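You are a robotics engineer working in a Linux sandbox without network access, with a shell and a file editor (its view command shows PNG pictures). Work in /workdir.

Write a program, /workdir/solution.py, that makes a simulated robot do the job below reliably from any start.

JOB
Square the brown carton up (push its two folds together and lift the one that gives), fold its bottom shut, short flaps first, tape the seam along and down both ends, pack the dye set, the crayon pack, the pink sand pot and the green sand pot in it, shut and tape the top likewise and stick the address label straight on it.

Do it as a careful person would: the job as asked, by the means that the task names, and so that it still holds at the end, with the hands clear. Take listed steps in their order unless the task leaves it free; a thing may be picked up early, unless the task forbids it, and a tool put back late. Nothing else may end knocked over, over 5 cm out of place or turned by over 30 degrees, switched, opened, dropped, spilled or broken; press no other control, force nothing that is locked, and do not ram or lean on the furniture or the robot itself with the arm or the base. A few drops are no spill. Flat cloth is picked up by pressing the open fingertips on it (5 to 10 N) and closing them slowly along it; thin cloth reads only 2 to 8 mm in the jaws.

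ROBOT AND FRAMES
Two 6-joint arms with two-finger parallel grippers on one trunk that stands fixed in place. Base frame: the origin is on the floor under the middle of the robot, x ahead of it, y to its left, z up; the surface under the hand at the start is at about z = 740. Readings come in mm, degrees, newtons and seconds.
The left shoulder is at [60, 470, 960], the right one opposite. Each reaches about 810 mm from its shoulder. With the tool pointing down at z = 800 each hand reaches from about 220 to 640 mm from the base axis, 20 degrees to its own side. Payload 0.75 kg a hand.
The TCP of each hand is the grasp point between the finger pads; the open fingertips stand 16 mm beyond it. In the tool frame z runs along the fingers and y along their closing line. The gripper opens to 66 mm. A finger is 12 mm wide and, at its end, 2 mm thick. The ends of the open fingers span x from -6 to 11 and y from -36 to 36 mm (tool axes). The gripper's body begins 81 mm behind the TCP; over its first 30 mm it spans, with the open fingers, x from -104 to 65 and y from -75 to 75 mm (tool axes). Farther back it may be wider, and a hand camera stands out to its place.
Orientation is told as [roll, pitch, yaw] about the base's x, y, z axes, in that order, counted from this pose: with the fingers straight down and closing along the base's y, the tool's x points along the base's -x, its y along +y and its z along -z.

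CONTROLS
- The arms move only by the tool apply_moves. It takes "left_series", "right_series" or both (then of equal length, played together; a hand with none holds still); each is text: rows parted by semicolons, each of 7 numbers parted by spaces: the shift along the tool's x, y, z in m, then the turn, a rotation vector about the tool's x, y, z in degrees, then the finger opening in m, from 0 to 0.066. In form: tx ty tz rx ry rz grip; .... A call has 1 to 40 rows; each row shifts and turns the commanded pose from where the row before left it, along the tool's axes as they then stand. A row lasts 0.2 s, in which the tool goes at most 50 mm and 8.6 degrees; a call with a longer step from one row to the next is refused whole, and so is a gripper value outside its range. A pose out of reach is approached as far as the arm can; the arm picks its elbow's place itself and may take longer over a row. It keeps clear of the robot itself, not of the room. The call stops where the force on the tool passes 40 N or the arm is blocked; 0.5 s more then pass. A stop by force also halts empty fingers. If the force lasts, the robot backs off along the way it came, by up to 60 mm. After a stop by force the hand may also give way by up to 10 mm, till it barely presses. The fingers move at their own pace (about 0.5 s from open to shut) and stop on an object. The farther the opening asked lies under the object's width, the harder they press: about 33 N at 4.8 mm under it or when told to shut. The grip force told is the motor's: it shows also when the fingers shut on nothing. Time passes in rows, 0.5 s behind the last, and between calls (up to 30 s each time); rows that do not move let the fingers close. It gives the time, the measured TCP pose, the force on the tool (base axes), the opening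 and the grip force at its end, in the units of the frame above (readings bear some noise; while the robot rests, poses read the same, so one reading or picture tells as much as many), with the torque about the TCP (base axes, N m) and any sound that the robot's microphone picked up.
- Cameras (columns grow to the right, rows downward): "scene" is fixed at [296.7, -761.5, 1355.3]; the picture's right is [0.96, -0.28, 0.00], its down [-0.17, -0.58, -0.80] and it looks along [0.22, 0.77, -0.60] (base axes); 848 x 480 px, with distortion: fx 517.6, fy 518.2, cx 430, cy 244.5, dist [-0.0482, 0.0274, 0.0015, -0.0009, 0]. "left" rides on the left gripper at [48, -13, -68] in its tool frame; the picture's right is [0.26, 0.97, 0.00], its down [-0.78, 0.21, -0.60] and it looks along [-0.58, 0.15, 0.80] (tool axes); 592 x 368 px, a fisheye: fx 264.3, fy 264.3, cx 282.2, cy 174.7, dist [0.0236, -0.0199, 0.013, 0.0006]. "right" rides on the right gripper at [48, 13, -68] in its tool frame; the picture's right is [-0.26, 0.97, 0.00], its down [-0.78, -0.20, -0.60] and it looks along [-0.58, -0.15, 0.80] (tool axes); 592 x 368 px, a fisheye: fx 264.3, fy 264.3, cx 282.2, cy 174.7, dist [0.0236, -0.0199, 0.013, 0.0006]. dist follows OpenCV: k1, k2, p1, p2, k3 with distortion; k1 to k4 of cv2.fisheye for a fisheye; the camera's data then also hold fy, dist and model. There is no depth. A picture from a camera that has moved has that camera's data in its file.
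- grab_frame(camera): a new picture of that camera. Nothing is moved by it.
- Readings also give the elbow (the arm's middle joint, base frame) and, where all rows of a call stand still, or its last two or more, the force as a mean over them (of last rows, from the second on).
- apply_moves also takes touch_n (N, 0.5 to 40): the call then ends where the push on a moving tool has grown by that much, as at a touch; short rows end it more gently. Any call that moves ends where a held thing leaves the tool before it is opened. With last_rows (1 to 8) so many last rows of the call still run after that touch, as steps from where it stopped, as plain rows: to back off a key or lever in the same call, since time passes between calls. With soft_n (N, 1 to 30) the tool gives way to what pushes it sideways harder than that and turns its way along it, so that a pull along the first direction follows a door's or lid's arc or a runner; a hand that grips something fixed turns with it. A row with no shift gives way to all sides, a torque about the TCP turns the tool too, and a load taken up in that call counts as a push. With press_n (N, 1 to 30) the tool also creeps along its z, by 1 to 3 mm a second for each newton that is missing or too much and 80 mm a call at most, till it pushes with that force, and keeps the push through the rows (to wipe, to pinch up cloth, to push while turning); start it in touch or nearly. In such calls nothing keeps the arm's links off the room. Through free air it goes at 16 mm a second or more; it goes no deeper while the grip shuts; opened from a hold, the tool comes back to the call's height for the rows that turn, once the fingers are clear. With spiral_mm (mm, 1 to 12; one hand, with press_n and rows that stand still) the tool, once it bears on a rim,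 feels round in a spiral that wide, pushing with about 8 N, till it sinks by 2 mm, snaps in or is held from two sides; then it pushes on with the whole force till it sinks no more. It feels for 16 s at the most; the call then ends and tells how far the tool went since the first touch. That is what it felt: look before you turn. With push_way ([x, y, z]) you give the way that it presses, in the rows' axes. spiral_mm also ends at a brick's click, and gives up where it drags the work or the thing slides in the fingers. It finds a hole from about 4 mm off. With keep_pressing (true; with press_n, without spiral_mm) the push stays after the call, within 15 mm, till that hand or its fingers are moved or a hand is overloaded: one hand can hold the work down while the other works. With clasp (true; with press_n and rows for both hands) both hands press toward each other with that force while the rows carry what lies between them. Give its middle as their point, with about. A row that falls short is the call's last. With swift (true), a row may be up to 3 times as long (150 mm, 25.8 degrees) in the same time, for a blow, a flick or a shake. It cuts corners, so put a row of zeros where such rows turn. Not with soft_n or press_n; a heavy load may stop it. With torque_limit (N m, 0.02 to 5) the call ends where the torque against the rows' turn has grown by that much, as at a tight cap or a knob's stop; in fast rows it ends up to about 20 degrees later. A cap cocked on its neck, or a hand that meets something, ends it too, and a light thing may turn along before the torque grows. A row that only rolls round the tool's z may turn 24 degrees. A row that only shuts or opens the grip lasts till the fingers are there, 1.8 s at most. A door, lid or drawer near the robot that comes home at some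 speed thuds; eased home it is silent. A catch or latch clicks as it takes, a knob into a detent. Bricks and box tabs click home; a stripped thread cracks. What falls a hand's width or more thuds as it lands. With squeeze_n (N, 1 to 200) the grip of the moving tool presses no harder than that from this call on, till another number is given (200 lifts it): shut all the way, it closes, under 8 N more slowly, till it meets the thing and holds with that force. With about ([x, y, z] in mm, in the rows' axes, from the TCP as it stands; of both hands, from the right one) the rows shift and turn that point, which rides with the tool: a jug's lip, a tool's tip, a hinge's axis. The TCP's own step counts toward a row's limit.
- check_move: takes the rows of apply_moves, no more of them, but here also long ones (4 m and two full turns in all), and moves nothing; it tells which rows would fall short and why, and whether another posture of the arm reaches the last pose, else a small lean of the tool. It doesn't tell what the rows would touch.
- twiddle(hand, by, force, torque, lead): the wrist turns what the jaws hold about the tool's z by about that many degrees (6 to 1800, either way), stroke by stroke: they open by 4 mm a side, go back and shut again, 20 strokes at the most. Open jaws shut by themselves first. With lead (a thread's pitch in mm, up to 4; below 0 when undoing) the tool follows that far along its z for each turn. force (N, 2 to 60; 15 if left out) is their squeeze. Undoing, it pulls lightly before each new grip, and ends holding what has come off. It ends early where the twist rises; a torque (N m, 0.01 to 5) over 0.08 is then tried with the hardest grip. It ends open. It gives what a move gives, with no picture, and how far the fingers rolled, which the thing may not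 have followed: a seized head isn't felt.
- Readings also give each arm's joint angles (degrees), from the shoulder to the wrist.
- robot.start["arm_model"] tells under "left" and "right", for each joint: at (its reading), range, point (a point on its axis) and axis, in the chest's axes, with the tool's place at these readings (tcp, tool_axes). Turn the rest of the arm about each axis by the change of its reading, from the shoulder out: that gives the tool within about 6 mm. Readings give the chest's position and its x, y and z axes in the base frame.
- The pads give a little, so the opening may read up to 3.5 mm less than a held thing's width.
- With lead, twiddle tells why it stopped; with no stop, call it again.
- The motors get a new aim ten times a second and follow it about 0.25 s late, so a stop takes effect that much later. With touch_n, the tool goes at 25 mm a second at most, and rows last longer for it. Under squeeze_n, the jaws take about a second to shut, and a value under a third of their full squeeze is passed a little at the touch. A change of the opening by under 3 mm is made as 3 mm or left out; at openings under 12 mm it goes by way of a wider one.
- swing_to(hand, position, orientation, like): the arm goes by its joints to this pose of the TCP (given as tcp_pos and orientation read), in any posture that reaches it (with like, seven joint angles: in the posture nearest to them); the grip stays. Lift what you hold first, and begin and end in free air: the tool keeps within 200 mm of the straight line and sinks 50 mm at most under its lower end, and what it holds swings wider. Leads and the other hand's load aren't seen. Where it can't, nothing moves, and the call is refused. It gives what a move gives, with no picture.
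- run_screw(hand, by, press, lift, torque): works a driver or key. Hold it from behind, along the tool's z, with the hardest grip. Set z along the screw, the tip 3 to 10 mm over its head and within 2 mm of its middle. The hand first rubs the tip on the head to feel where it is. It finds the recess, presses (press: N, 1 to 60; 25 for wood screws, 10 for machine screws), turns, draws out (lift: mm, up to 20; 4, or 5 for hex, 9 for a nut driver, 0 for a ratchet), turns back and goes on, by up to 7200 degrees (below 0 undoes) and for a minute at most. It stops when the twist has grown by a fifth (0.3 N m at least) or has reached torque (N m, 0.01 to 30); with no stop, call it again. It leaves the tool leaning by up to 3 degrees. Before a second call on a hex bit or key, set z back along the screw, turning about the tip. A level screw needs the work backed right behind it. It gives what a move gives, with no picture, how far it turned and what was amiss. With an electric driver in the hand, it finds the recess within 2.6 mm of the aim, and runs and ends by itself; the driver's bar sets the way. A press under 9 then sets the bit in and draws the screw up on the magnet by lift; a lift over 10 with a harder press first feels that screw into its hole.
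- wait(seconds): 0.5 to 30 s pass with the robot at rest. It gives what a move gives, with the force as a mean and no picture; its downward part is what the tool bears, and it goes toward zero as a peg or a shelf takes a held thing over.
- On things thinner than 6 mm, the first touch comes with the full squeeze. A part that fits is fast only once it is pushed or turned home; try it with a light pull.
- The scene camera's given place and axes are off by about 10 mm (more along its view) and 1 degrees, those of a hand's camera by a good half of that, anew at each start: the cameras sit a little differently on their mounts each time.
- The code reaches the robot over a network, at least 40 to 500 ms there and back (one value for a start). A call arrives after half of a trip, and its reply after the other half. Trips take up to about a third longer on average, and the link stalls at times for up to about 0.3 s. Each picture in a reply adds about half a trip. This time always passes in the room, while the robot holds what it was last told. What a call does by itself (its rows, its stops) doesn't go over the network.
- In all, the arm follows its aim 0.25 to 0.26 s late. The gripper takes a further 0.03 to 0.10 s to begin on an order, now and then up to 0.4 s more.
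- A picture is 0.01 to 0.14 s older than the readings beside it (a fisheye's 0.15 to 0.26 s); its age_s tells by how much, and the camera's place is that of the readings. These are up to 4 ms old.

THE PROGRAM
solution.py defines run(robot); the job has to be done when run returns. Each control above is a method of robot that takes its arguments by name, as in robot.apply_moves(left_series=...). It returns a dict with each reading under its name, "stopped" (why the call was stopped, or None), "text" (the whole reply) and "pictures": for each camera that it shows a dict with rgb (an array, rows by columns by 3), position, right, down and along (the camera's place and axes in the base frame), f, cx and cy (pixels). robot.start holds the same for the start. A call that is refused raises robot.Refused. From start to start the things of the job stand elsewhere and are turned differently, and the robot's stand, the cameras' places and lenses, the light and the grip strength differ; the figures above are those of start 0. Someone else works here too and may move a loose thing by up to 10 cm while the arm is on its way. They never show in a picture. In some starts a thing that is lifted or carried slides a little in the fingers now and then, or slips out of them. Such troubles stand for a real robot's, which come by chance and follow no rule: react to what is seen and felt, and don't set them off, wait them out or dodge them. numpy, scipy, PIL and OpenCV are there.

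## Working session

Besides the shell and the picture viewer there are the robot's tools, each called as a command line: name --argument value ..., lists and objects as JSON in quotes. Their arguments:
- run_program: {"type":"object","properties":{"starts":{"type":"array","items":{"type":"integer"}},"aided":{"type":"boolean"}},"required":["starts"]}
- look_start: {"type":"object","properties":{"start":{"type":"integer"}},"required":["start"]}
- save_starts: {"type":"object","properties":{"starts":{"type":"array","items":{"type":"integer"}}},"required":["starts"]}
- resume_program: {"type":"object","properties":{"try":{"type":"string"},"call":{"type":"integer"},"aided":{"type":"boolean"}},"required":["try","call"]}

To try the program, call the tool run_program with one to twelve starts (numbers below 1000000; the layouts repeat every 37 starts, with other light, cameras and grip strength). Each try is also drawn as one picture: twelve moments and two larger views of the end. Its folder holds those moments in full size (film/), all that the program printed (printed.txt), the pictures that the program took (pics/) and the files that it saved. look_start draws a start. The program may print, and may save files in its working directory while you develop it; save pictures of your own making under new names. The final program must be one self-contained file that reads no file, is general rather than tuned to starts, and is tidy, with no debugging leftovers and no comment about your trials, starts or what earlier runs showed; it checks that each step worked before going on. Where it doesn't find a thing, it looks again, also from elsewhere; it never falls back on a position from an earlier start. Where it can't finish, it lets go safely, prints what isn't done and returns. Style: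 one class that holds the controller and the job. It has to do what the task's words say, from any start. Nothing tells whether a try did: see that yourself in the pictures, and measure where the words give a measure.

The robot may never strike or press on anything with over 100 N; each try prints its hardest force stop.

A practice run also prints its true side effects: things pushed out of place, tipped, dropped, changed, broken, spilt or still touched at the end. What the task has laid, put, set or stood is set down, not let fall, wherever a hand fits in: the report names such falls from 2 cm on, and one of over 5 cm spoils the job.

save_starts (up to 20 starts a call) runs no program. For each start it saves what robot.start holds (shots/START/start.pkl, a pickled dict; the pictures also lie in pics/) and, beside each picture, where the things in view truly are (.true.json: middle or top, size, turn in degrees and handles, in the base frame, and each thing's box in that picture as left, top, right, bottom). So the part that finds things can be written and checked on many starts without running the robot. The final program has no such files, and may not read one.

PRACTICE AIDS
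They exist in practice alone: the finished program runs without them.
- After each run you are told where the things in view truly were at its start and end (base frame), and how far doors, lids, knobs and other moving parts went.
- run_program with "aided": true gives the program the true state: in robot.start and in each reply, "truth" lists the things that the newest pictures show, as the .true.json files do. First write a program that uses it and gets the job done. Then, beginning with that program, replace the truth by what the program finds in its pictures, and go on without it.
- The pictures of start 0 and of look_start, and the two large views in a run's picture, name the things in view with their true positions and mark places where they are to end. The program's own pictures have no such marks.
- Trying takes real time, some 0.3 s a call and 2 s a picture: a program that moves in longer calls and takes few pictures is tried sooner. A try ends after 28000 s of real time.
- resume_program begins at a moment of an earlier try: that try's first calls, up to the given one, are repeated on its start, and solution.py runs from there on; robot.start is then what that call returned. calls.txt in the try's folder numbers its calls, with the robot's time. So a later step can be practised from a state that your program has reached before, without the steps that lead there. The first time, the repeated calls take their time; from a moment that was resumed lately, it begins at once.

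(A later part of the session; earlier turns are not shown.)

```bash
cd /workdir && ls && wc -l src/*.py && cat src/a_head.py src/b_geom.py src/c_init.py
```

```text
__pycache__
build.sh
cal
crop.py
ctl.py
dev.py
dry.py
ed.py
gun1.py
job.py
last.sh
lay
lay.py
lg
lg2
lib.py
mklay.py
mont.py
off.py
ortho.py
ov.py
pics
plan.py
pm.py
runs
sc.py
shots
sm
solution.py
src
src_082
st
start0
steps.py
sweep.py
t.py
v
vis.py
why.py
   41 src/a_head.py
  194 src/b_geom.py
   15 src/c_init.py
  249 src/d_arm.py
   96 src/e_sight.py
  140 src/f_find.py
  196 src/g_carton.py
  160 src/h_tape.py
  241 src/i_pack.py
  161 src/j_job.py
 1493 total
"""Makes up the carton, packs it, tapes it shut and labels it.

Lengths are in mm, angles in degrees, forces in N. A hand's pose is the place p of its fingertips and its axes R.
The carton's axes are a (along its seam, away from the left arm) and f (out of its back wall).
"""
from itertools import product

import cv2
import numpy as np
from scipy import sparse
from scipy.spatial.transform import Rotation

X, Y, Z = np.eye(3)
O = np.zeros(3)
HANDS = ("left", "right")
OTHER = dict(zip(HANDS, HANDS[::-1]))
MIRROR = {"left": np.array([1., -1, 1]), "right": np.ones(3)}
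SHOULDER = np.array([60., -470, 960])
TIP = 16                                                   # from the TCP to the fingertips
LIMITS = np.array([[-175, -104, 2, -175, -105, -175], [175, 70, 178, 175, 126, 175.]])
STIFFNESS = np.array([72., 300, 260, 70, 90, 9])           # of the joints, N m / rad
FRICTION = np.array([.12, .1, .45, .17, .23, .22])         # how far each joint trails its aim, the shoulder by its load
SAG = np.array([0, .145, .08, .28, .21, 0])                # how far each joint gives under the arm's weight, by its load
BENT = 30                                                  # the elbow's angle near full stretch

TABLE = 740.
LONG, WIDE = 113.5, 78.5                                   # from the carton's middle to the outside of its walls
FLAP = 74
SEAM = -82                                                 # the bearing of the seam that suits the hands
RIM = {"bottom": 913.75, "top": 839.5, "open": 913.}       # height of the side that is up, once shut; of the open top flaps
GOODS = {"pink sand pot": (50, 50, 38), "green sand pot": (50, 50, 38), "dye set": (100, 50, 32), "crayon pack": (92, 52, 22)}
STOWED = {                                                 # u, v and height in the carton; the hand's lean along f, and its shift
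    "crayon pack": (44, 15, 18, 1, 26, 28), "dye set": (-16, 12, 11, 1, 26, 28),
    "pink sand pot": (-9, 41, 38, 1, 12, 0), "green sand pot": (-9, -17, 38, -1, 12, 0)}
SIZES = {**GOODS, "flat carton": (374, 244, 13), "tape gun": (307, 125, 58), "label": (76, 114, 75)}
CELL = 5                                                   # of the grid on which things are searched for
COLOURS = {                                                # ranges of hue, saturation and brightness, the table's being 1
    "pink": [(-42, -12, .18, 1, .55, 9)], "green": [(100, 145, .11, 1, .4, 9)], "purple": [(245, 290, .16, 1, .3, 9)],
    "orange": [(13, 28.5, .25, 1, .6, 9), (13, 35, .56, 1, 1.25, 9)], "brown": [(24, 44, .28, .85, .3, 1.45)],
    "red or orange": [(-8, 14, .3, 1, .35, 9), (0, 35, .53, 1, .3, 9)], "tape": [(10, 40, .42, 1, .12, 1.8)],
    "white": [(0, 360, 0, .14, 1.28, 9)], "grey": [(0, 360, 0, .055, .72, 1.22)], "dark": [(0, 360, 0, 1, 0, .5)]}


def vec(*v):
    return np.array(v, float)


def size(v):
    return float(np.linalg.norm(v))


def unit(v):
    return np.asarray(v, float) / np.linalg.norm(v, axis=-1, keepdims=True)


def sin(deg):
    return np.sin(np.radians(deg))


def cos(deg):
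    return np.cos(np.radians(deg))


def wrap(deg, period=360):
    return (deg + period / 2) % period - period / 2


def turn(rotvec):
    """The matrix of a rotation vector in degrees."""
    return cv2.Rodrigues(np.radians(rotvec))[0]


def turn_of(R):
    return Rotation.from_matrix(R).as_rotvec(degrees=True)


def heading(deg):
    return vec(cos(deg), sin(deg), 0)


def bearing(v):
    return float(np.degrees(np.arctan2(v[1], v[0])))


def frame(z, x):
    """Tool axes with the fingers along z and the camera's side toward x."""
    y = unit(np.cross(z, x))
    return np.column_stack([np.cross(y, unit(z)), y, unit(z)])


def lean(way, deg, side=1):
    """Fingers down, pointing deg toward way and closing across it; the camera trails (side 1) or leads (-1)."""
    return frame(sin(deg) * way - cos(deg) * Z, -side * (cos(deg) * way + sin(deg) * Z))


def goal(p=None, R=None, grip=None, push=None):
    """A waypoint of one hand; what is left out stays as it was."""
    return {k: v for k, v in dict(p=p, R=R, grip=grip, push=push).items() if v is not None}


def forward(hand, q):
    """Fingertips, tool axes, elbow and wrist at the joint angles q."""
    m = MIRROR[hand]
    R = turn(q[0] * Z) @ turn(q[1] * Y)
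    elbow = SHOULDER + R @ vec(60, 0, 300)
    R = R @ turn(q[2] * Y)
    wrist = elbow + 300 * R[:, 2]
    R = R @ turn(q[3] * Z) @ turn(q[4] * Y) @ turn(q[5] * Z)
    return m * (wrist + (200 + TIP) * R[:, 2]), m[:, None] * R * m, m * elbow, m * wrist


def inverse(hand, p, R):
    """The joint angles for a pose, with the wrist bent down and bent up; none if it is out of reach."""
    m = MIRROR[hand]
    R = m[:, None] * R * m
    w = m * p - (200 + TIP) * R[:, 2] - SHOULDER
    upper, fore, d = np.hypot(60, 300), 300., size(w)
    if not 50 < d < upper + fore - 1.5:
        return []
    crook = np.degrees(np.arctan2(60, 300))
    q1 = bearing(w)
    q2 = np.degrees(np.arccos(w[2] / d) - np.arccos((upper ** 2 + d ** 2 - fore ** 2) / (2 * upper * d))) - crook
    q3 = np.degrees(np.arccos((d ** 2 - upper ** 2 - fore ** 2) / (2 * upper * fore))) + crook
    W = (turn(q1 * Z) @ turn((q2 + q3) * Y)).T @ R
    q4, q5, q6 = bearing(W[:, 2]), np.degrees(np.arccos(np.clip(W[2, 2], -1, 1))), bearing((-W[2, 0], W[2, 1]))
    return [vec(q1, q2, q3, q4, q5, q6), vec(q1, q2, q3, wrap(q4 + 180), -q5, wrap(q6 + 180))]


def jacobian(hand, q, lever=O):
    """Shift (mm) of a point that rides with the hand, and turn of the tool (degrees), for a degree of each joint."""
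    m = MIRROR[hand]
    p, R, elbow, wrist = forward(hand, q)
    fore = turn(q[0] * Z) @ turn((q[1] + q[2]) * Y)
    axes = vec(Z, fore[:, 1], fore[:, 1], fore[:, 2], fore @ turn(q[3] * Z) @ Y, m * R[:, 2]) * m * m[1]
    arms = p + R @ lever - vec(m * SHOULDER, m * SHOULDER, elbow, wrist, wrist, wrist)
    return np.vstack([np.radians(np.cross(axes, arms)).T, axes.T])


def spare(q):
    """How far the joints are from their nearest limit."""
    return min((q - LIMITS[0]).min(), (LIMITS[1] - q).min()) - 4


def bend_of(view, angle):
    """The factor by which a fisheye stretches an angle (radians) off its axis."""
    return 1 + sum(k * angle ** (2 * i + 2) for i, k in enumerate(view["dist"]))


def pixels(view, lines):
    """Where sight lines, in the camera's axes, lie in its picture."""
    out = np.hypot(lines[..., 0], lines[..., 1]) + 1e-9
    angle = np.arctan2(out, lines[..., 2])
    return lines[..., :2] * (view["f"] * angle * bend_of(view, np.minimum(angle, 1.3)) / out)[..., None] + (view["cx"], view["cy"])


def sight_lines(view, points):
    flat = (points - (view["cx"], view["cy"])) / view["f"]
    angle = out = np.hypot(*flat.T) + 1e-9
    for _ in range(8):
        angle = out / bend_of(view, angle)
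    return np.column_stack([flat * (np.sin(angle) / out)[:, None], np.cos(angle)])


def block(p, yaw, dims, **more):
    """A cuboid with the middle of its underside at p."""
    return dict(p=p, yaw=yaw, dims=vec(*dims), **more)


def corners(b, count=2):
    """Points of a block: its corners, or a finer grid."""
    grid = np.stack(np.meshgrid(*[np.linspace(-.5, .5, count)] * 2, (0, 1)), -1).reshape(-1, 3)
    return b["p"] + grid * b["dims"] @ turn(b["yaw"] * Z).T


def box(u0, u1, v0, v1, w0, w1):
    return vec(*[(u, v, w) for u in (u0, u1) for v in (v0, v1) for w in (w0, w1)])


def drum(u, v, radius, w0, w1):
    return vec(*[(u + radius * cos(t), v + radius * sin(t), w) for t in range(0, 360, 20) for w in (w0, w1)])


def tube(slant, low, high):
    """The carton's four walls, about the middle of the back one."""
    ring = vec((112, 0), (-112, 0), (-112 - 150 * cos(slant), -155 * sin(slant)), (112 - 150 * cos(slant), -155 * sin(slant)))
    return vec(*[[(*ring[k], z) for k in (i - 1, i) for z in (low, high)] for i in range(4)])


def carton_parts(form, angle):
    """The carton from its middle on the table: lying or standing with walls aslant, or square with its long flaps raised."""
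    if form == "lying":
        return (tube(angle, -122, 122) + (150 * cos(angle), 155 * sin(angle) + 2, 0))[..., [0, 2, 1]]
    if form == "standing":
        return tube(angle, 0, 246) + (0, 77, 0)
    high, inner = RIM[form] - TABLE, max(77 - FLAP * cos(angle), 0)
    return [np.vstack([box(-LONG, LONG, -WIDE, WIDE, 0, high), box(-109, 109, -inner, inner, high, high + FLAP * sin(angle))])]


def floor_grid(height):
    return np.stack(np.broadcast_arrays(np.arange(150, 800, CELL)[:, None], np.arange(-800, 620, CELL), height), -1)


def gap(points, blocks):
    """How near the points come to the blocks; below 0, how far they lie within."""
    nearest = np.inf
    for b in blocks:
        out = np.abs((points - b["p"]) @ turn(b["yaw"] * Z) - b["dims"] * Z / 2) - b["dims"] / 2
        nearest = min(nearest, (np.linalg.norm(np.maximum(out, 0), axis=1) + np.minimum(out[:, :2].max(1), 0) * (out[:, 2] <= 0)).min())
    return nearest


def fingers(opening):
    """Points on the outside of the fingers, in the tool's axes."""
    return vec(*[(x, side * (opening / 2 + 2 + .38 * h), -h) for h in (0, 15, 30, 50, 75)
                 for x in (-6 - .29 * h, 11 + .23 * h) for side in (-1, 1)])


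BODY = np.vstack([corners(block(vec(-8, 0, -125), 0, (55, 154, 30)), 4),       # the fingers' rail
                  corners(block(vec(45, 0, -115), 0, (40, 52, 25))),           # the hand's camera
                  corners(block(vec(-74, 0, -165), 0, (77, 60, 53)), 3)])      # the bracket opposite
WRIST = np.vstack([drum(0, 0, 38, -h - 25, -h)[::5] for h in (150, 200)])
GUN_AXES = lean(X, 37).T                                                       # of the held tape gun, in the tool's axes
ROLLER = vec(180, -33, 20)                                                     # from the fingertips, in the gun's axes
TAPE = [drum(0, 0, 12.5, -24, 24), drum(-108, 58, 50, -24, 24),                # on the gun, from its roller
        np.vstack([drum(0, 0, 10, -24, 24), drum(-71, 88, 1, -24, 24)])]
LOOKS = {                                                                      # colour, its height, and convex parts that show it
    "pink sand pot": ("pink", 36, [drum(0, 0, 24, 0, 38)]),
    "green sand pot": ("green", 36, [drum(0, 0, 24, 0, 38)]),
    "dye set": ("purple", 30, [box(-50, 50, -25, 25, 0, 32)]),
    "crayon pack": ("orange", 20, [box(-46, 46, -26, 26, 0, 22)]),
    "flat carton": ("brown", 10, [box(-187, 187, -122, 122, 2, 10)]),
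    "tape gun": ("red or orange", 46, [drum(32.5, 8.5, 50.5, 5, 52), box(-153, -20, -26, -7.5, 14, 44),
                                       np.vstack([drum(70, 38, 1, 5, 50), drum(141, -50, 10, 5, 50)])]),
    "label": ("white", 75, [box(-38, 38, -57, 57, 75, 75)])}
DECK = block(vec(-125, 0, 0), 0, (600, 1400, 830))


class Packer:
    """The controller and the job."""

    def __init__(self, robot):
        self.robot, self.reply, self.heard = robot, robot.start, ""
        self.error = {h: np.zeros(12) for h in HANDS}          # joint offsets, then the camera's shift and turn
        self.trim = {h: np.zeros(6) for h in HANDS}
        self.lever = {h: O for h in HANDS}                     # where a push acts, in the tool's axes
        self.state = {h: dict(grip=66.) for h in HANDS}
        self.slant, self.trouble = 2, ""                       # of the carton's walls; what last went wrong
        self.aim, self.unsure, self.things, self.grey, self.gun_home = {}, set(), {}, {}, None
        for h in HANDS:
            self.resync(h)
```

```bash
cd /workdir && cat src/d_arm.py src/e_sight.py
```

```text
    # ------------------------------------------------------------------ arms

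    def call(self, name, **args):
        try:
            reply = getattr(self.robot, name)(**args)
        except self.robot.Refused as refusal:
            self.halt(refusal)
        if "left_tcp_pos" in reply:
            self.reply = reply
        self.heard += str(reply.get("heard", ""))
        return reply

    def halt(self, why):
        """A stop sets the aims of both arms anew."""
        for hand in HANDS:
            self.resync(hand)
        raise RuntimeError(why)

    def read_joints(self, hand):
        return np.delete(vec(*self.reply[hand + "_joint angles"]), 2)

    def pose(self, hand):
        """Where the hand truly is, as far as the calibration knows."""
        return forward(hand, self.read_joints(hand) + self.error[hand][:6])[:2]

    def opening(self, hand):
        return self.reply[hand + "_grip_width"]

    def force(self, hand):
        return vec(*self.reply[hand + "_wrist_force"])

    def want(self, hand):
        return self.state[hand]["p"]

    def lack(self, hand):
        return size(self.pose(hand)[0] - self.want(hand))

    def resync(self, hand):
        """After a stop the arm's aim is only roughly known: it holds the hand where it stands."""
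        q = self.read_joints(hand) + self.error[hand][:6]
        self.state[hand].update(zip("pR", forward(hand, q)), q=q, push=O, way=np.zeros(6))
        self.trim[hand] = np.zeros(6)
        self.aim[hand] = self.aim_for(hand, self.state[hand])
        self.unsure.add(hand)

    def take_aim(self, hand):
        """In free air, tells the arm outright the aim that it is thought to have."""
        p, R = self.aim[hand]
        angles = Rotation.from_matrix(R * vec(-1, 1, -1)).as_euler("xyz", degrees=True)
        self.call("swing_to", hand=hand, position=p.tolist(), orientation=angles.tolist(), like=self.reply[hand + "_joint angles"])
        self.unsure.discard(hand)

    def solve(self, hand, p, R, near=None, bend=0):
        """Joint angles within the limits for a pose, nearest to near; bend picks the wrist's side. None if there are none."""
        near = self.state[hand]["q"] if near is None else near
        found = [q for q in inverse(hand, p, R) if spare(q) > 0 and q[4] * bend >= 0]
        return min(found, key=lambda q: np.abs(q - near)[3:].sum(), default=None)

    def follow(self, hand, p, R, near):
        """Joint angles for a pose that the arm comes to smoothly from near."""
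        found = [near + wrap(q - near) for q in inverse(hand, p, R)]
        return min(found, key=lambda q: np.abs(q - near)[3:].sum(), default=None)

    def line(self, hand, a, b, rows):
        """Joint angles along the straight way from state a to state b; the wrist rolls the way that its limits allow."""
        D = a["R"].T @ b["R"]
        axis = np.cross(Z, D[:, 2])
        swing = unit(axis) * np.degrees(np.arctan2(size(axis), D[2, 2])) if size(axis) > 1e-8 else O
        short = turn_of(turn(-swing) @ D)[2]
        for roll in (short, short - np.copysign(360, short))[:1 + (abs(short) > 60)]:
            path = [a["q"]]
            for t in np.arange(1, rows + 1) / rows:
                q = self.follow(hand, a["p"] + (b["p"] - a["p"]) * t, a["R"] @ turn(swing * t) @ turn(roll * t * Z), path[-1])
                if q is None or spare(q) < -2:
                    break
                path.append(q)
            else:
                return path
        return self.arc(hand, a, b, rows, 0)

    def steady(self, path):
        """Whether the wrist keeps away from its straight posture, where its joints would whirl."""
        return min(abs(q[4]) for q in path) > 10

    def arc(self, hand, a, b, rows, bend):
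        """Joint angles along a way on which the working point goes straight and the wrist turns evenly, but not while straight."""
        q = self.solve(hand, b["p"], b["R"], a["q"], bend)
        if q is None:
            raise RuntimeError(f"the {hand} hand can't reach {np.round(b['p'])}")
        path, lever = np.linspace(a["q"], q, rows + 1), self.lever[hand]
        if a["q"][4] * q[4] < 0:
            pace = np.cumsum(np.clip(abs(path[1:, 4] + path[:-1, 4]) / 24 - .5, .05, 1))
            path[1:, 3::2] = path[0, 3::2] + np.outer(pace / pace[-1], (q - path[0])[3::2])
        for q, point in zip(path[1:-1], np.linspace(a["p"] + a["R"] @ lever, b["p"] + b["R"] @ lever, rows + 1)[1:]):
            for _ in range(6):
                p, R = forward(hand, q)[:2]
                J = jacobian(hand, q, lever)[:3, :3]
                q[:3] += np.linalg.solve(J.T @ J + np.eye(3), J.T @ (point - p - R @ lever))
                q[2] = max(q[2], min(a["q"][2], path[-1][2], BENT))
        return list(path)

    def plan(self, paths, step=35., spin=7., fly=None):
        """The states of the hands row by row. With fly (the wrist's bend, or 0) the arms go by their joints."""
        paths = {h: [p] if isinstance(p, dict) else p for h, p in paths.items()}
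        states = {h: [self.state[h]] for h in paths}
        for i in range(max(map(len, paths.values()))):
            ends = {h: (states[h][-1], {**states[h][-1], **(p[i] if i < len(p) else {})}) for h, p in paths.items()}

            straight = {h: fly is None and self.steady(self.line(h, *ends[h], 8)) for h in paths}

            def route(h, n):
                return self.line(h, *ends[h], n) if straight[h] else self.arc(h, *ends[h], n, fly or 0)

            rows = 1
            for h, (a, b) in ends.items():
                qs = route(h, 8)
                poses = [forward(h, q)[:2] for q in qs]
                rows = max(rows, size(b["push"] - a["push"]) / 5, np.abs(np.diff(qs, axis=0)).max() * 8 / (2 * spin),
                           *(8 * max(size(p1 - p0) / step, size(turn_of(R0.T @ R1)) / spin)
                             for (p0, R0), (p1, R1) in zip(poses, poses[1:])))
            rows = int(np.ceil(rows - 1e-3))
            for h, (a, b) in ends.items():
                for k, q in enumerate(route(h, rows)[1:], 1):
                    last = states[h][-1]
                    states[h].append(dict(zip("pR", forward(h, q)), q=q, grip=b["grip"],
                                          push=a["push"] + (b["push"] - a["push"]) * k / rows,
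                                          way=np.clip(last["way"] + (q - last["q"]) / .12, -1, 1)))
        return {h: s[1:] for h, s in states.items()}

    def aim_for(self, hand, state):
        """The aim that brings the soft, offset joints to a state and makes the hand push as it says."""
        load = jacobian(hand, state["q"], -130 * Z)[2]
        q = state["q"] - self.error[hand][:6] + self.trim[hand] + SAG * load + state["way"] * FRICTION * vec(1, abs(load[1]), 1, 1, 1, 1)
        if state["push"].any():
            torque = np.degrees(jacobian(hand, state["q"], self.lever[hand])[:3].T @ state["push"])
            q = q + np.degrees(torque / 1000 / STIFFNESS)
        p, R = forward(hand, q)[:2]
        return p - TIP * R[:, 2], R

    def move(self, left=None, right=None, step=35., spin=7., fly=None, hold=0):
        """Takes the hands through their waypoints. A stop on the way is an error."""
        states = self.plan({h: p for h, p in zip(HANDS, (left, right)) if p is not None}, step, spin, fly)
        rows, last = [], dict(self.aim)
        for now in zip(*(s + s[-1:] * hold for s in states.values())):
            now = dict(zip(states, now))
            aims = {h: self.aim_for(h, s) for h, s in now.items()}
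            steps = {h: (p - last[h][0], turn_of(last[h][1].T @ R)) for h, (p, R) in aims.items()}
            parts = 1 + int(max(max(size(d) / 49, size(r) / 8.4) for d, r in steps.values()))
            for t in np.arange(1, parts + 1) / parts:
                rows.append({h: (last[h][0] + d * t, last[h][1] @ turn(r * t), now[h]) for h, (d, r) in steps.items()})
            last.update(aims)
        for first in range(0, len(rows), 40):
            series = {}
            for h in states:
                text = []
                for p, R, self.state[h] in (row[h] for row in rows[first:first + 40]):
                    p0, R0 = self.aim[h]
                    numbers = (*R0.T @ (p - p0) / 1000, *turn_of(R0.T @ R), self.state[h]["grip"] / 1000)
                    text.append(" ".join(f"{v:.6f}" for v in numbers))
                    self.aim[h] = p, R
                series[h + "_series"] = ";".join(text)
            reply = self.call("apply_moves", **series)
            short = [k for k in reply if "out of reach" in k]
            if reply["stopped"] or short:
                self.halt(reply["stopped"] or short[0])
        for h in states:
            self.state[h]["q"] = self.follow(h, self.want(h), self.state[h]["R"], self.read_joints(h))

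    def go(self, hand, *path, **options):
        self.move(**{hand: list(path)}, **options)

    def ease_off(self, hand):
        """Lifts fingertips that bear on the table just clear of it."""
        for _ in range(3):
            if self.force(hand)[2] > 12:
                self.go(hand, goal(self.want(hand) + 2.5 * Z))

    def set_down(self, hand, p):
        """Lowers what a hand holds to p; if it has slid in the fingers, it may land a little sooner."""
        try:
            self.go(hand, goal(p, push=O), step=7, hold=1)
        except RuntimeError as trouble:
            self.check(size(self.want(hand) - p) < 35, trouble)

    def wait_for(self, done, seconds):
        for _ in range(int(seconds / 1.5)):
            if done():
                break
            self.call("wait", seconds=1.2)
        return done()

    def settle(self, *hands, tolerance=1.5):
        """Takes up what the hands, in free air, still lack of their places."""
        weight = vec(1, 1, 1, 3, 3, 3)
        for _ in range(3):
            off = [h for h in hands if self.lack(h) > tolerance]
            if not off:
                break
            for h in off:
                (p, R), state = self.pose(h), self.state[h]
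                J = jacobian(h, state["q"]) * weight[:, None]
                lack = np.linalg.solve(J.T @ J + np.eye(6), J.T @ (np.r_[state["p"] - p, turn_of(state["R"] @ R.T)] * weight))
                big = np.abs(lack) > .08
                self.trim[h] = np.clip(self.trim[h] + lack * big, -1.5, 1.5)
                state["way"] = np.where(big, np.sign(lack), state["way"])
            self.move(**{h: goal() for h in off}, hold=1)
            tolerance += .7

    def reaches(self, hand, p, R, bend=0):
        """Whether the hand gets to a pose with its elbow still bent and its wrist off the robot's deck."""
        q = self.solve(hand, p, R, bend=bend)
        if q is None or q[2] < BENT:
            return False
        wrist = forward(hand, q)[3]
        return gap(p + BODY @ R.T, [DECK]) > 18 and (wrist[0] > 215 or wrist[2] > 885)

    def ease(self, hand, obstacles, *poses):
        """How well a hand gets to some poses, by its room and by its joints' reserve; below 0 if it hardly does."""
        if not all(self.reaches(hand, g["p"], g["R"], 1) for g in poses):
            return -99
        joints = [self.solve(hand, g["p"], g["R"], bend=1) for g in poses]
        room = min(gap(g["p"] + np.vstack([fingers(g["grip"]), BODY, WRIST]) @ g["R"].T, obstacles) for g in poses)
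        reserve = min(min(q[2] - BENT, spare(q) - 3, q[4] - 14, 25) for q in joints)
        return min(room - 4, 12) + reserve / 5 - 50 * (room < 4) - 14 * (reserve < 0)

    def fly(self, left=None, right=None, over=None, bend=1, **options):
        """Takes hands far through free air: up to the height over, across, and down to their goals."""
        goals = {h: g for h, g in zip(HANDS, (left, right)) if g is not None}
        path = {h: [g] for h, g in goals.items()}
        if over:
            for h, g in goals.items():
                self.trim[h] = np.zeros(6)
                path[h] = [self.raised(h, self.state[h], over), self.raised(h, g, over), g]
            self.move(**{h: goal(p[0]["p"], p[0]["R"], push=O) for h, p in path.items()}, fly=0)
            path = {h: p[1:] for h, p in path.items()}
            for h in goals:
                if h in self.unsure or self.lack(h) > 12:
                    self.take_aim(h)
        self.move(**path, fly=bend, **options)

    def raised(self, hand, pose, height):
        """A pose lifted to a height, and drawn toward the shoulder as far as the arm needs."""
        p = vec(*pose["p"][:2], max(pose["p"][2], height))
        wrist = p - (200 + TIP) * pose["R"][:, 2] - MIRROR[hand] * SHOULDER
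        excess = size(wrist[:2]) - np.sqrt(597 ** 2 - wrist[2] ** 2)
        if excess > 0 and p[2] > pose["p"][2]:
            p[:2] -= unit(wrist[:2]) * excess
        return goal(p, pose["R"], pose.get("grip"), pose.get("push"))

    # ------------------------------------------------------------------ cameras

    def look(self, hand):
        """Takes a picture with a resting hand's camera."""
        picture = self.call("grab_frame", camera=hand)["pictures"][hand]
        q = self.read_joints(hand)
        p, R = forward(hand, q)[:2]
        axes = np.column_stack([picture[k] for k in ("right", "down", "along")])
        return dict(picture, hand=hand, q=q, opening=self.opening(hand), mount=(R.T @ (picture["position"] - p), R.T @ axes))

    def camera(self, view):
        """The calibrated place and axes of the camera that took a picture."""
        error = self.error[view["hand"]]
        p, R = forward(view["hand"], view["q"] + error[:6] + view.get("play", 0))[:2]
        return p + R @ (view["mount"][0] + error[6:9]), R @ turn(error[9:]) @ view["mount"][1]

    def facing(self, hand, p, target, side):
        """A waypoint at p, or as near as the hand gets, from which its camera, on the side with that bearing, sees target."""
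        for _ in range(20):
            R = frame(target - p, heading(side)) @ turn(18 * Y)
            if self.reaches(hand, p, R, 1):
                break
            p = p + .12 * (self.rest(hand)["p"] - p) * (1, 1, 0)
        return goal(p, R, 66)

    def rest(self, hand):
        return goal(MIRROR[hand] * vec(400, -330, 1000), lean(X, 5), 66)

    def survey(self):
        """Circles both hands over the table and photographs it from many postures."""
        views = []
        for k, side in enumerate((50, -30, 20, -70, -10, 40, -55, 70)):
            out = vec(70 * cos(45 * k), 140 * sin(45 * k), 90 * (k % 2))
            self.fly(self.facing("left", vec(360, 200, 945) + out, vec(450, 110 + out[1] / 2, TABLE), 180 + side),
                     self.facing("right", vec(360, -300, 945) + out, vec(450, -280 + out[1] / 2, TABLE), 180 - side),
                     over=None if k else 1000, hold=2)
            views += map(self.look, HANDS)
        return views

    def matches(self, views):
        """The sight lines, in the cameras' axes, of the spots that two pictures have in common, and those pictures' numbers."""
        sift, spots, found = cv2.SIFT_create(1200, contrastThreshold=.02), [], []
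        for view in views:
            grey = cv2.cvtColor(view["rgb"], cv2.COLOR_RGB2GRAY)
            lit = cv2.blur(grey, (9, 9)) > .4 * np.percentile(grey, 75)
            points, marks = sift.detectAndCompute(grey, cv2.erode(np.uint8(lit), np.ones((5, 5))))
            lines = sight_lines(view, vec(*[k.pt for k in points]) - .25)
            origin, axes = self.camera(view)
            spots.append((origin, lines, lines @ axes.T, np.sqrt(marks / marks.sum(1, keepdims=True))))
        for i, (origin_i, own_i, lines_i, marks_i) in enumerate(spots):
            for j, (origin_j, own_j, lines_j, marks_j) in enumerate(spots[:i]):
                base = unit(origin_j - origin_i)
                possible = (abs(unit(np.cross(lines_i, base)) @ lines_j.T) < .2) & ((lines_i @ base)[:, None] > lines_j @ base - .1)
                unlike = np.sqrt(np.maximum(2 - 2 * possible * (marks_i @ marks_j.T), 0))
                best, (first, second) = unlike.argmin(1), np.partition(unlike, 1, axis=1)[:, :2].T
                good = (first < np.minimum(.72 * second, .45)) & (unlike.argmin(0)[best] == np.arange(len(best)))
                found.append((own_i[good], own_j[best[good]], np.tile([i, j], (good.sum(), 1))))
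        return [np.vstack(column) for column in zip(*found)]

    def calibrate(self, views):
        """Finds the joints' offsets and the cameras' mounts with which the pictures' sight lines meet, those of the table on it."""
        def misses(a, b, base):
            """By how many pixels two sight lines miss each other, and how high over the first camera they come nearest."""
            na, nb, across = np.cross(base, a), np.cross(base, b), np.cross(a, b)
            return np.stack([views[0]["f"] * (na * b).sum(1) / np.sqrt((na ** 2 + nb ** 2).sum(1)),
                             a[:, 2] * (nb * across).sum(1) / ((across ** 2).sum(1) + 1e-6)])

        own_a, own_b, pairs = self.matches(views)
        n, e = len(views), 1e-4
        x, effect = np.zeros(24 + 6 * n), np.zeros((6 * n, 24 + 6 * n))
        prior = 1 / np.r_[[1.5, 1, 1, 2.5, 2.5, 2.5, 5, 5, 5, .5, .5, .5] * 2, [.08] * 6 * n] ** 2
        for i, view in enumerate(views):
            rows, k = slice(6 * i, 6 * i + 6), 12 * HANDS.index(view["hand"])
            effect[rows, k:k + 6] = effect[rows, 24 + 6 * i:30 + 6 * i] = jacobian(view["hand"], view["q"], view["mount"][0])
            effect[rows, k + 6:k + 12] = np.kron(np.eye(2), forward(view["hand"], view["q"])[1])
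        cells = np.repeat(np.arange(2 * len(pairs)), 12), np.tile((6 * pairs[:, :, None] + np.arange(6)).ravel(), 2)
        for scale in (20, 15, 10, 7, 5, 4, 3, 2, 1.5, 1, 1, 1, 1, 1, 1):
            origins, axes = (np.array(v)[pairs] for v in zip(*map(self.camera, views)))
            a, b = np.einsum("nij,nj->ni", axes[:, 0], own_a), np.einsum("nij,nj->ni", axes[:, 1], own_b)
            base = origins[:, 1] - origins[:, 0]
            off = misses(a, b, base)
            shift, turn_a, turn_b = (np.stack([(misses(*nudged(e * d)) - off) / e for d in np.eye(3)], -1) for nudged in (
                lambda d: (a, b, base + d), lambda d: (a @ turn(d).T, b, base), lambda d: (a, b @ turn(d).T, base)))
            off[1] += origins[:, 0, 2] - TABLE
            weight = np.tile(1 / (1 + (off[0] / scale) ** 2) / scale, (2, 1))
            weight[1] *= (scale < 3) * (abs(off[1]) < 5) * (abs((a * b).sum(1)) < .98) / (1 + (off[1] / 2 / scale) ** 2)
            slopes = np.dstack([vec(O, Z)[:, None] - shift, turn_a, shift, turn_b]) * weight[..., None]
            J = sparse.csr_matrix((slopes.ravel(), cells), (off.size, 6 * n))
            x -= np.linalg.solve(effect.T @ (J.T @ J @ effect) + np.diag(prior), effect.T @ (J.T @ (weight * off).ravel()) + prior * x)
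            self.error = dict(zip(HANDS, x[:24].reshape(2, 12).copy()))
            for view, play in zip(views, x[24:].reshape(n, 6).copy()):
                view["play"] = play
        for hand in HANDS:
            self.resync(hand)
        self.check(np.mean(abs(off[0]) < 1.5) > .5, "the pictures of the table don't agree")
```

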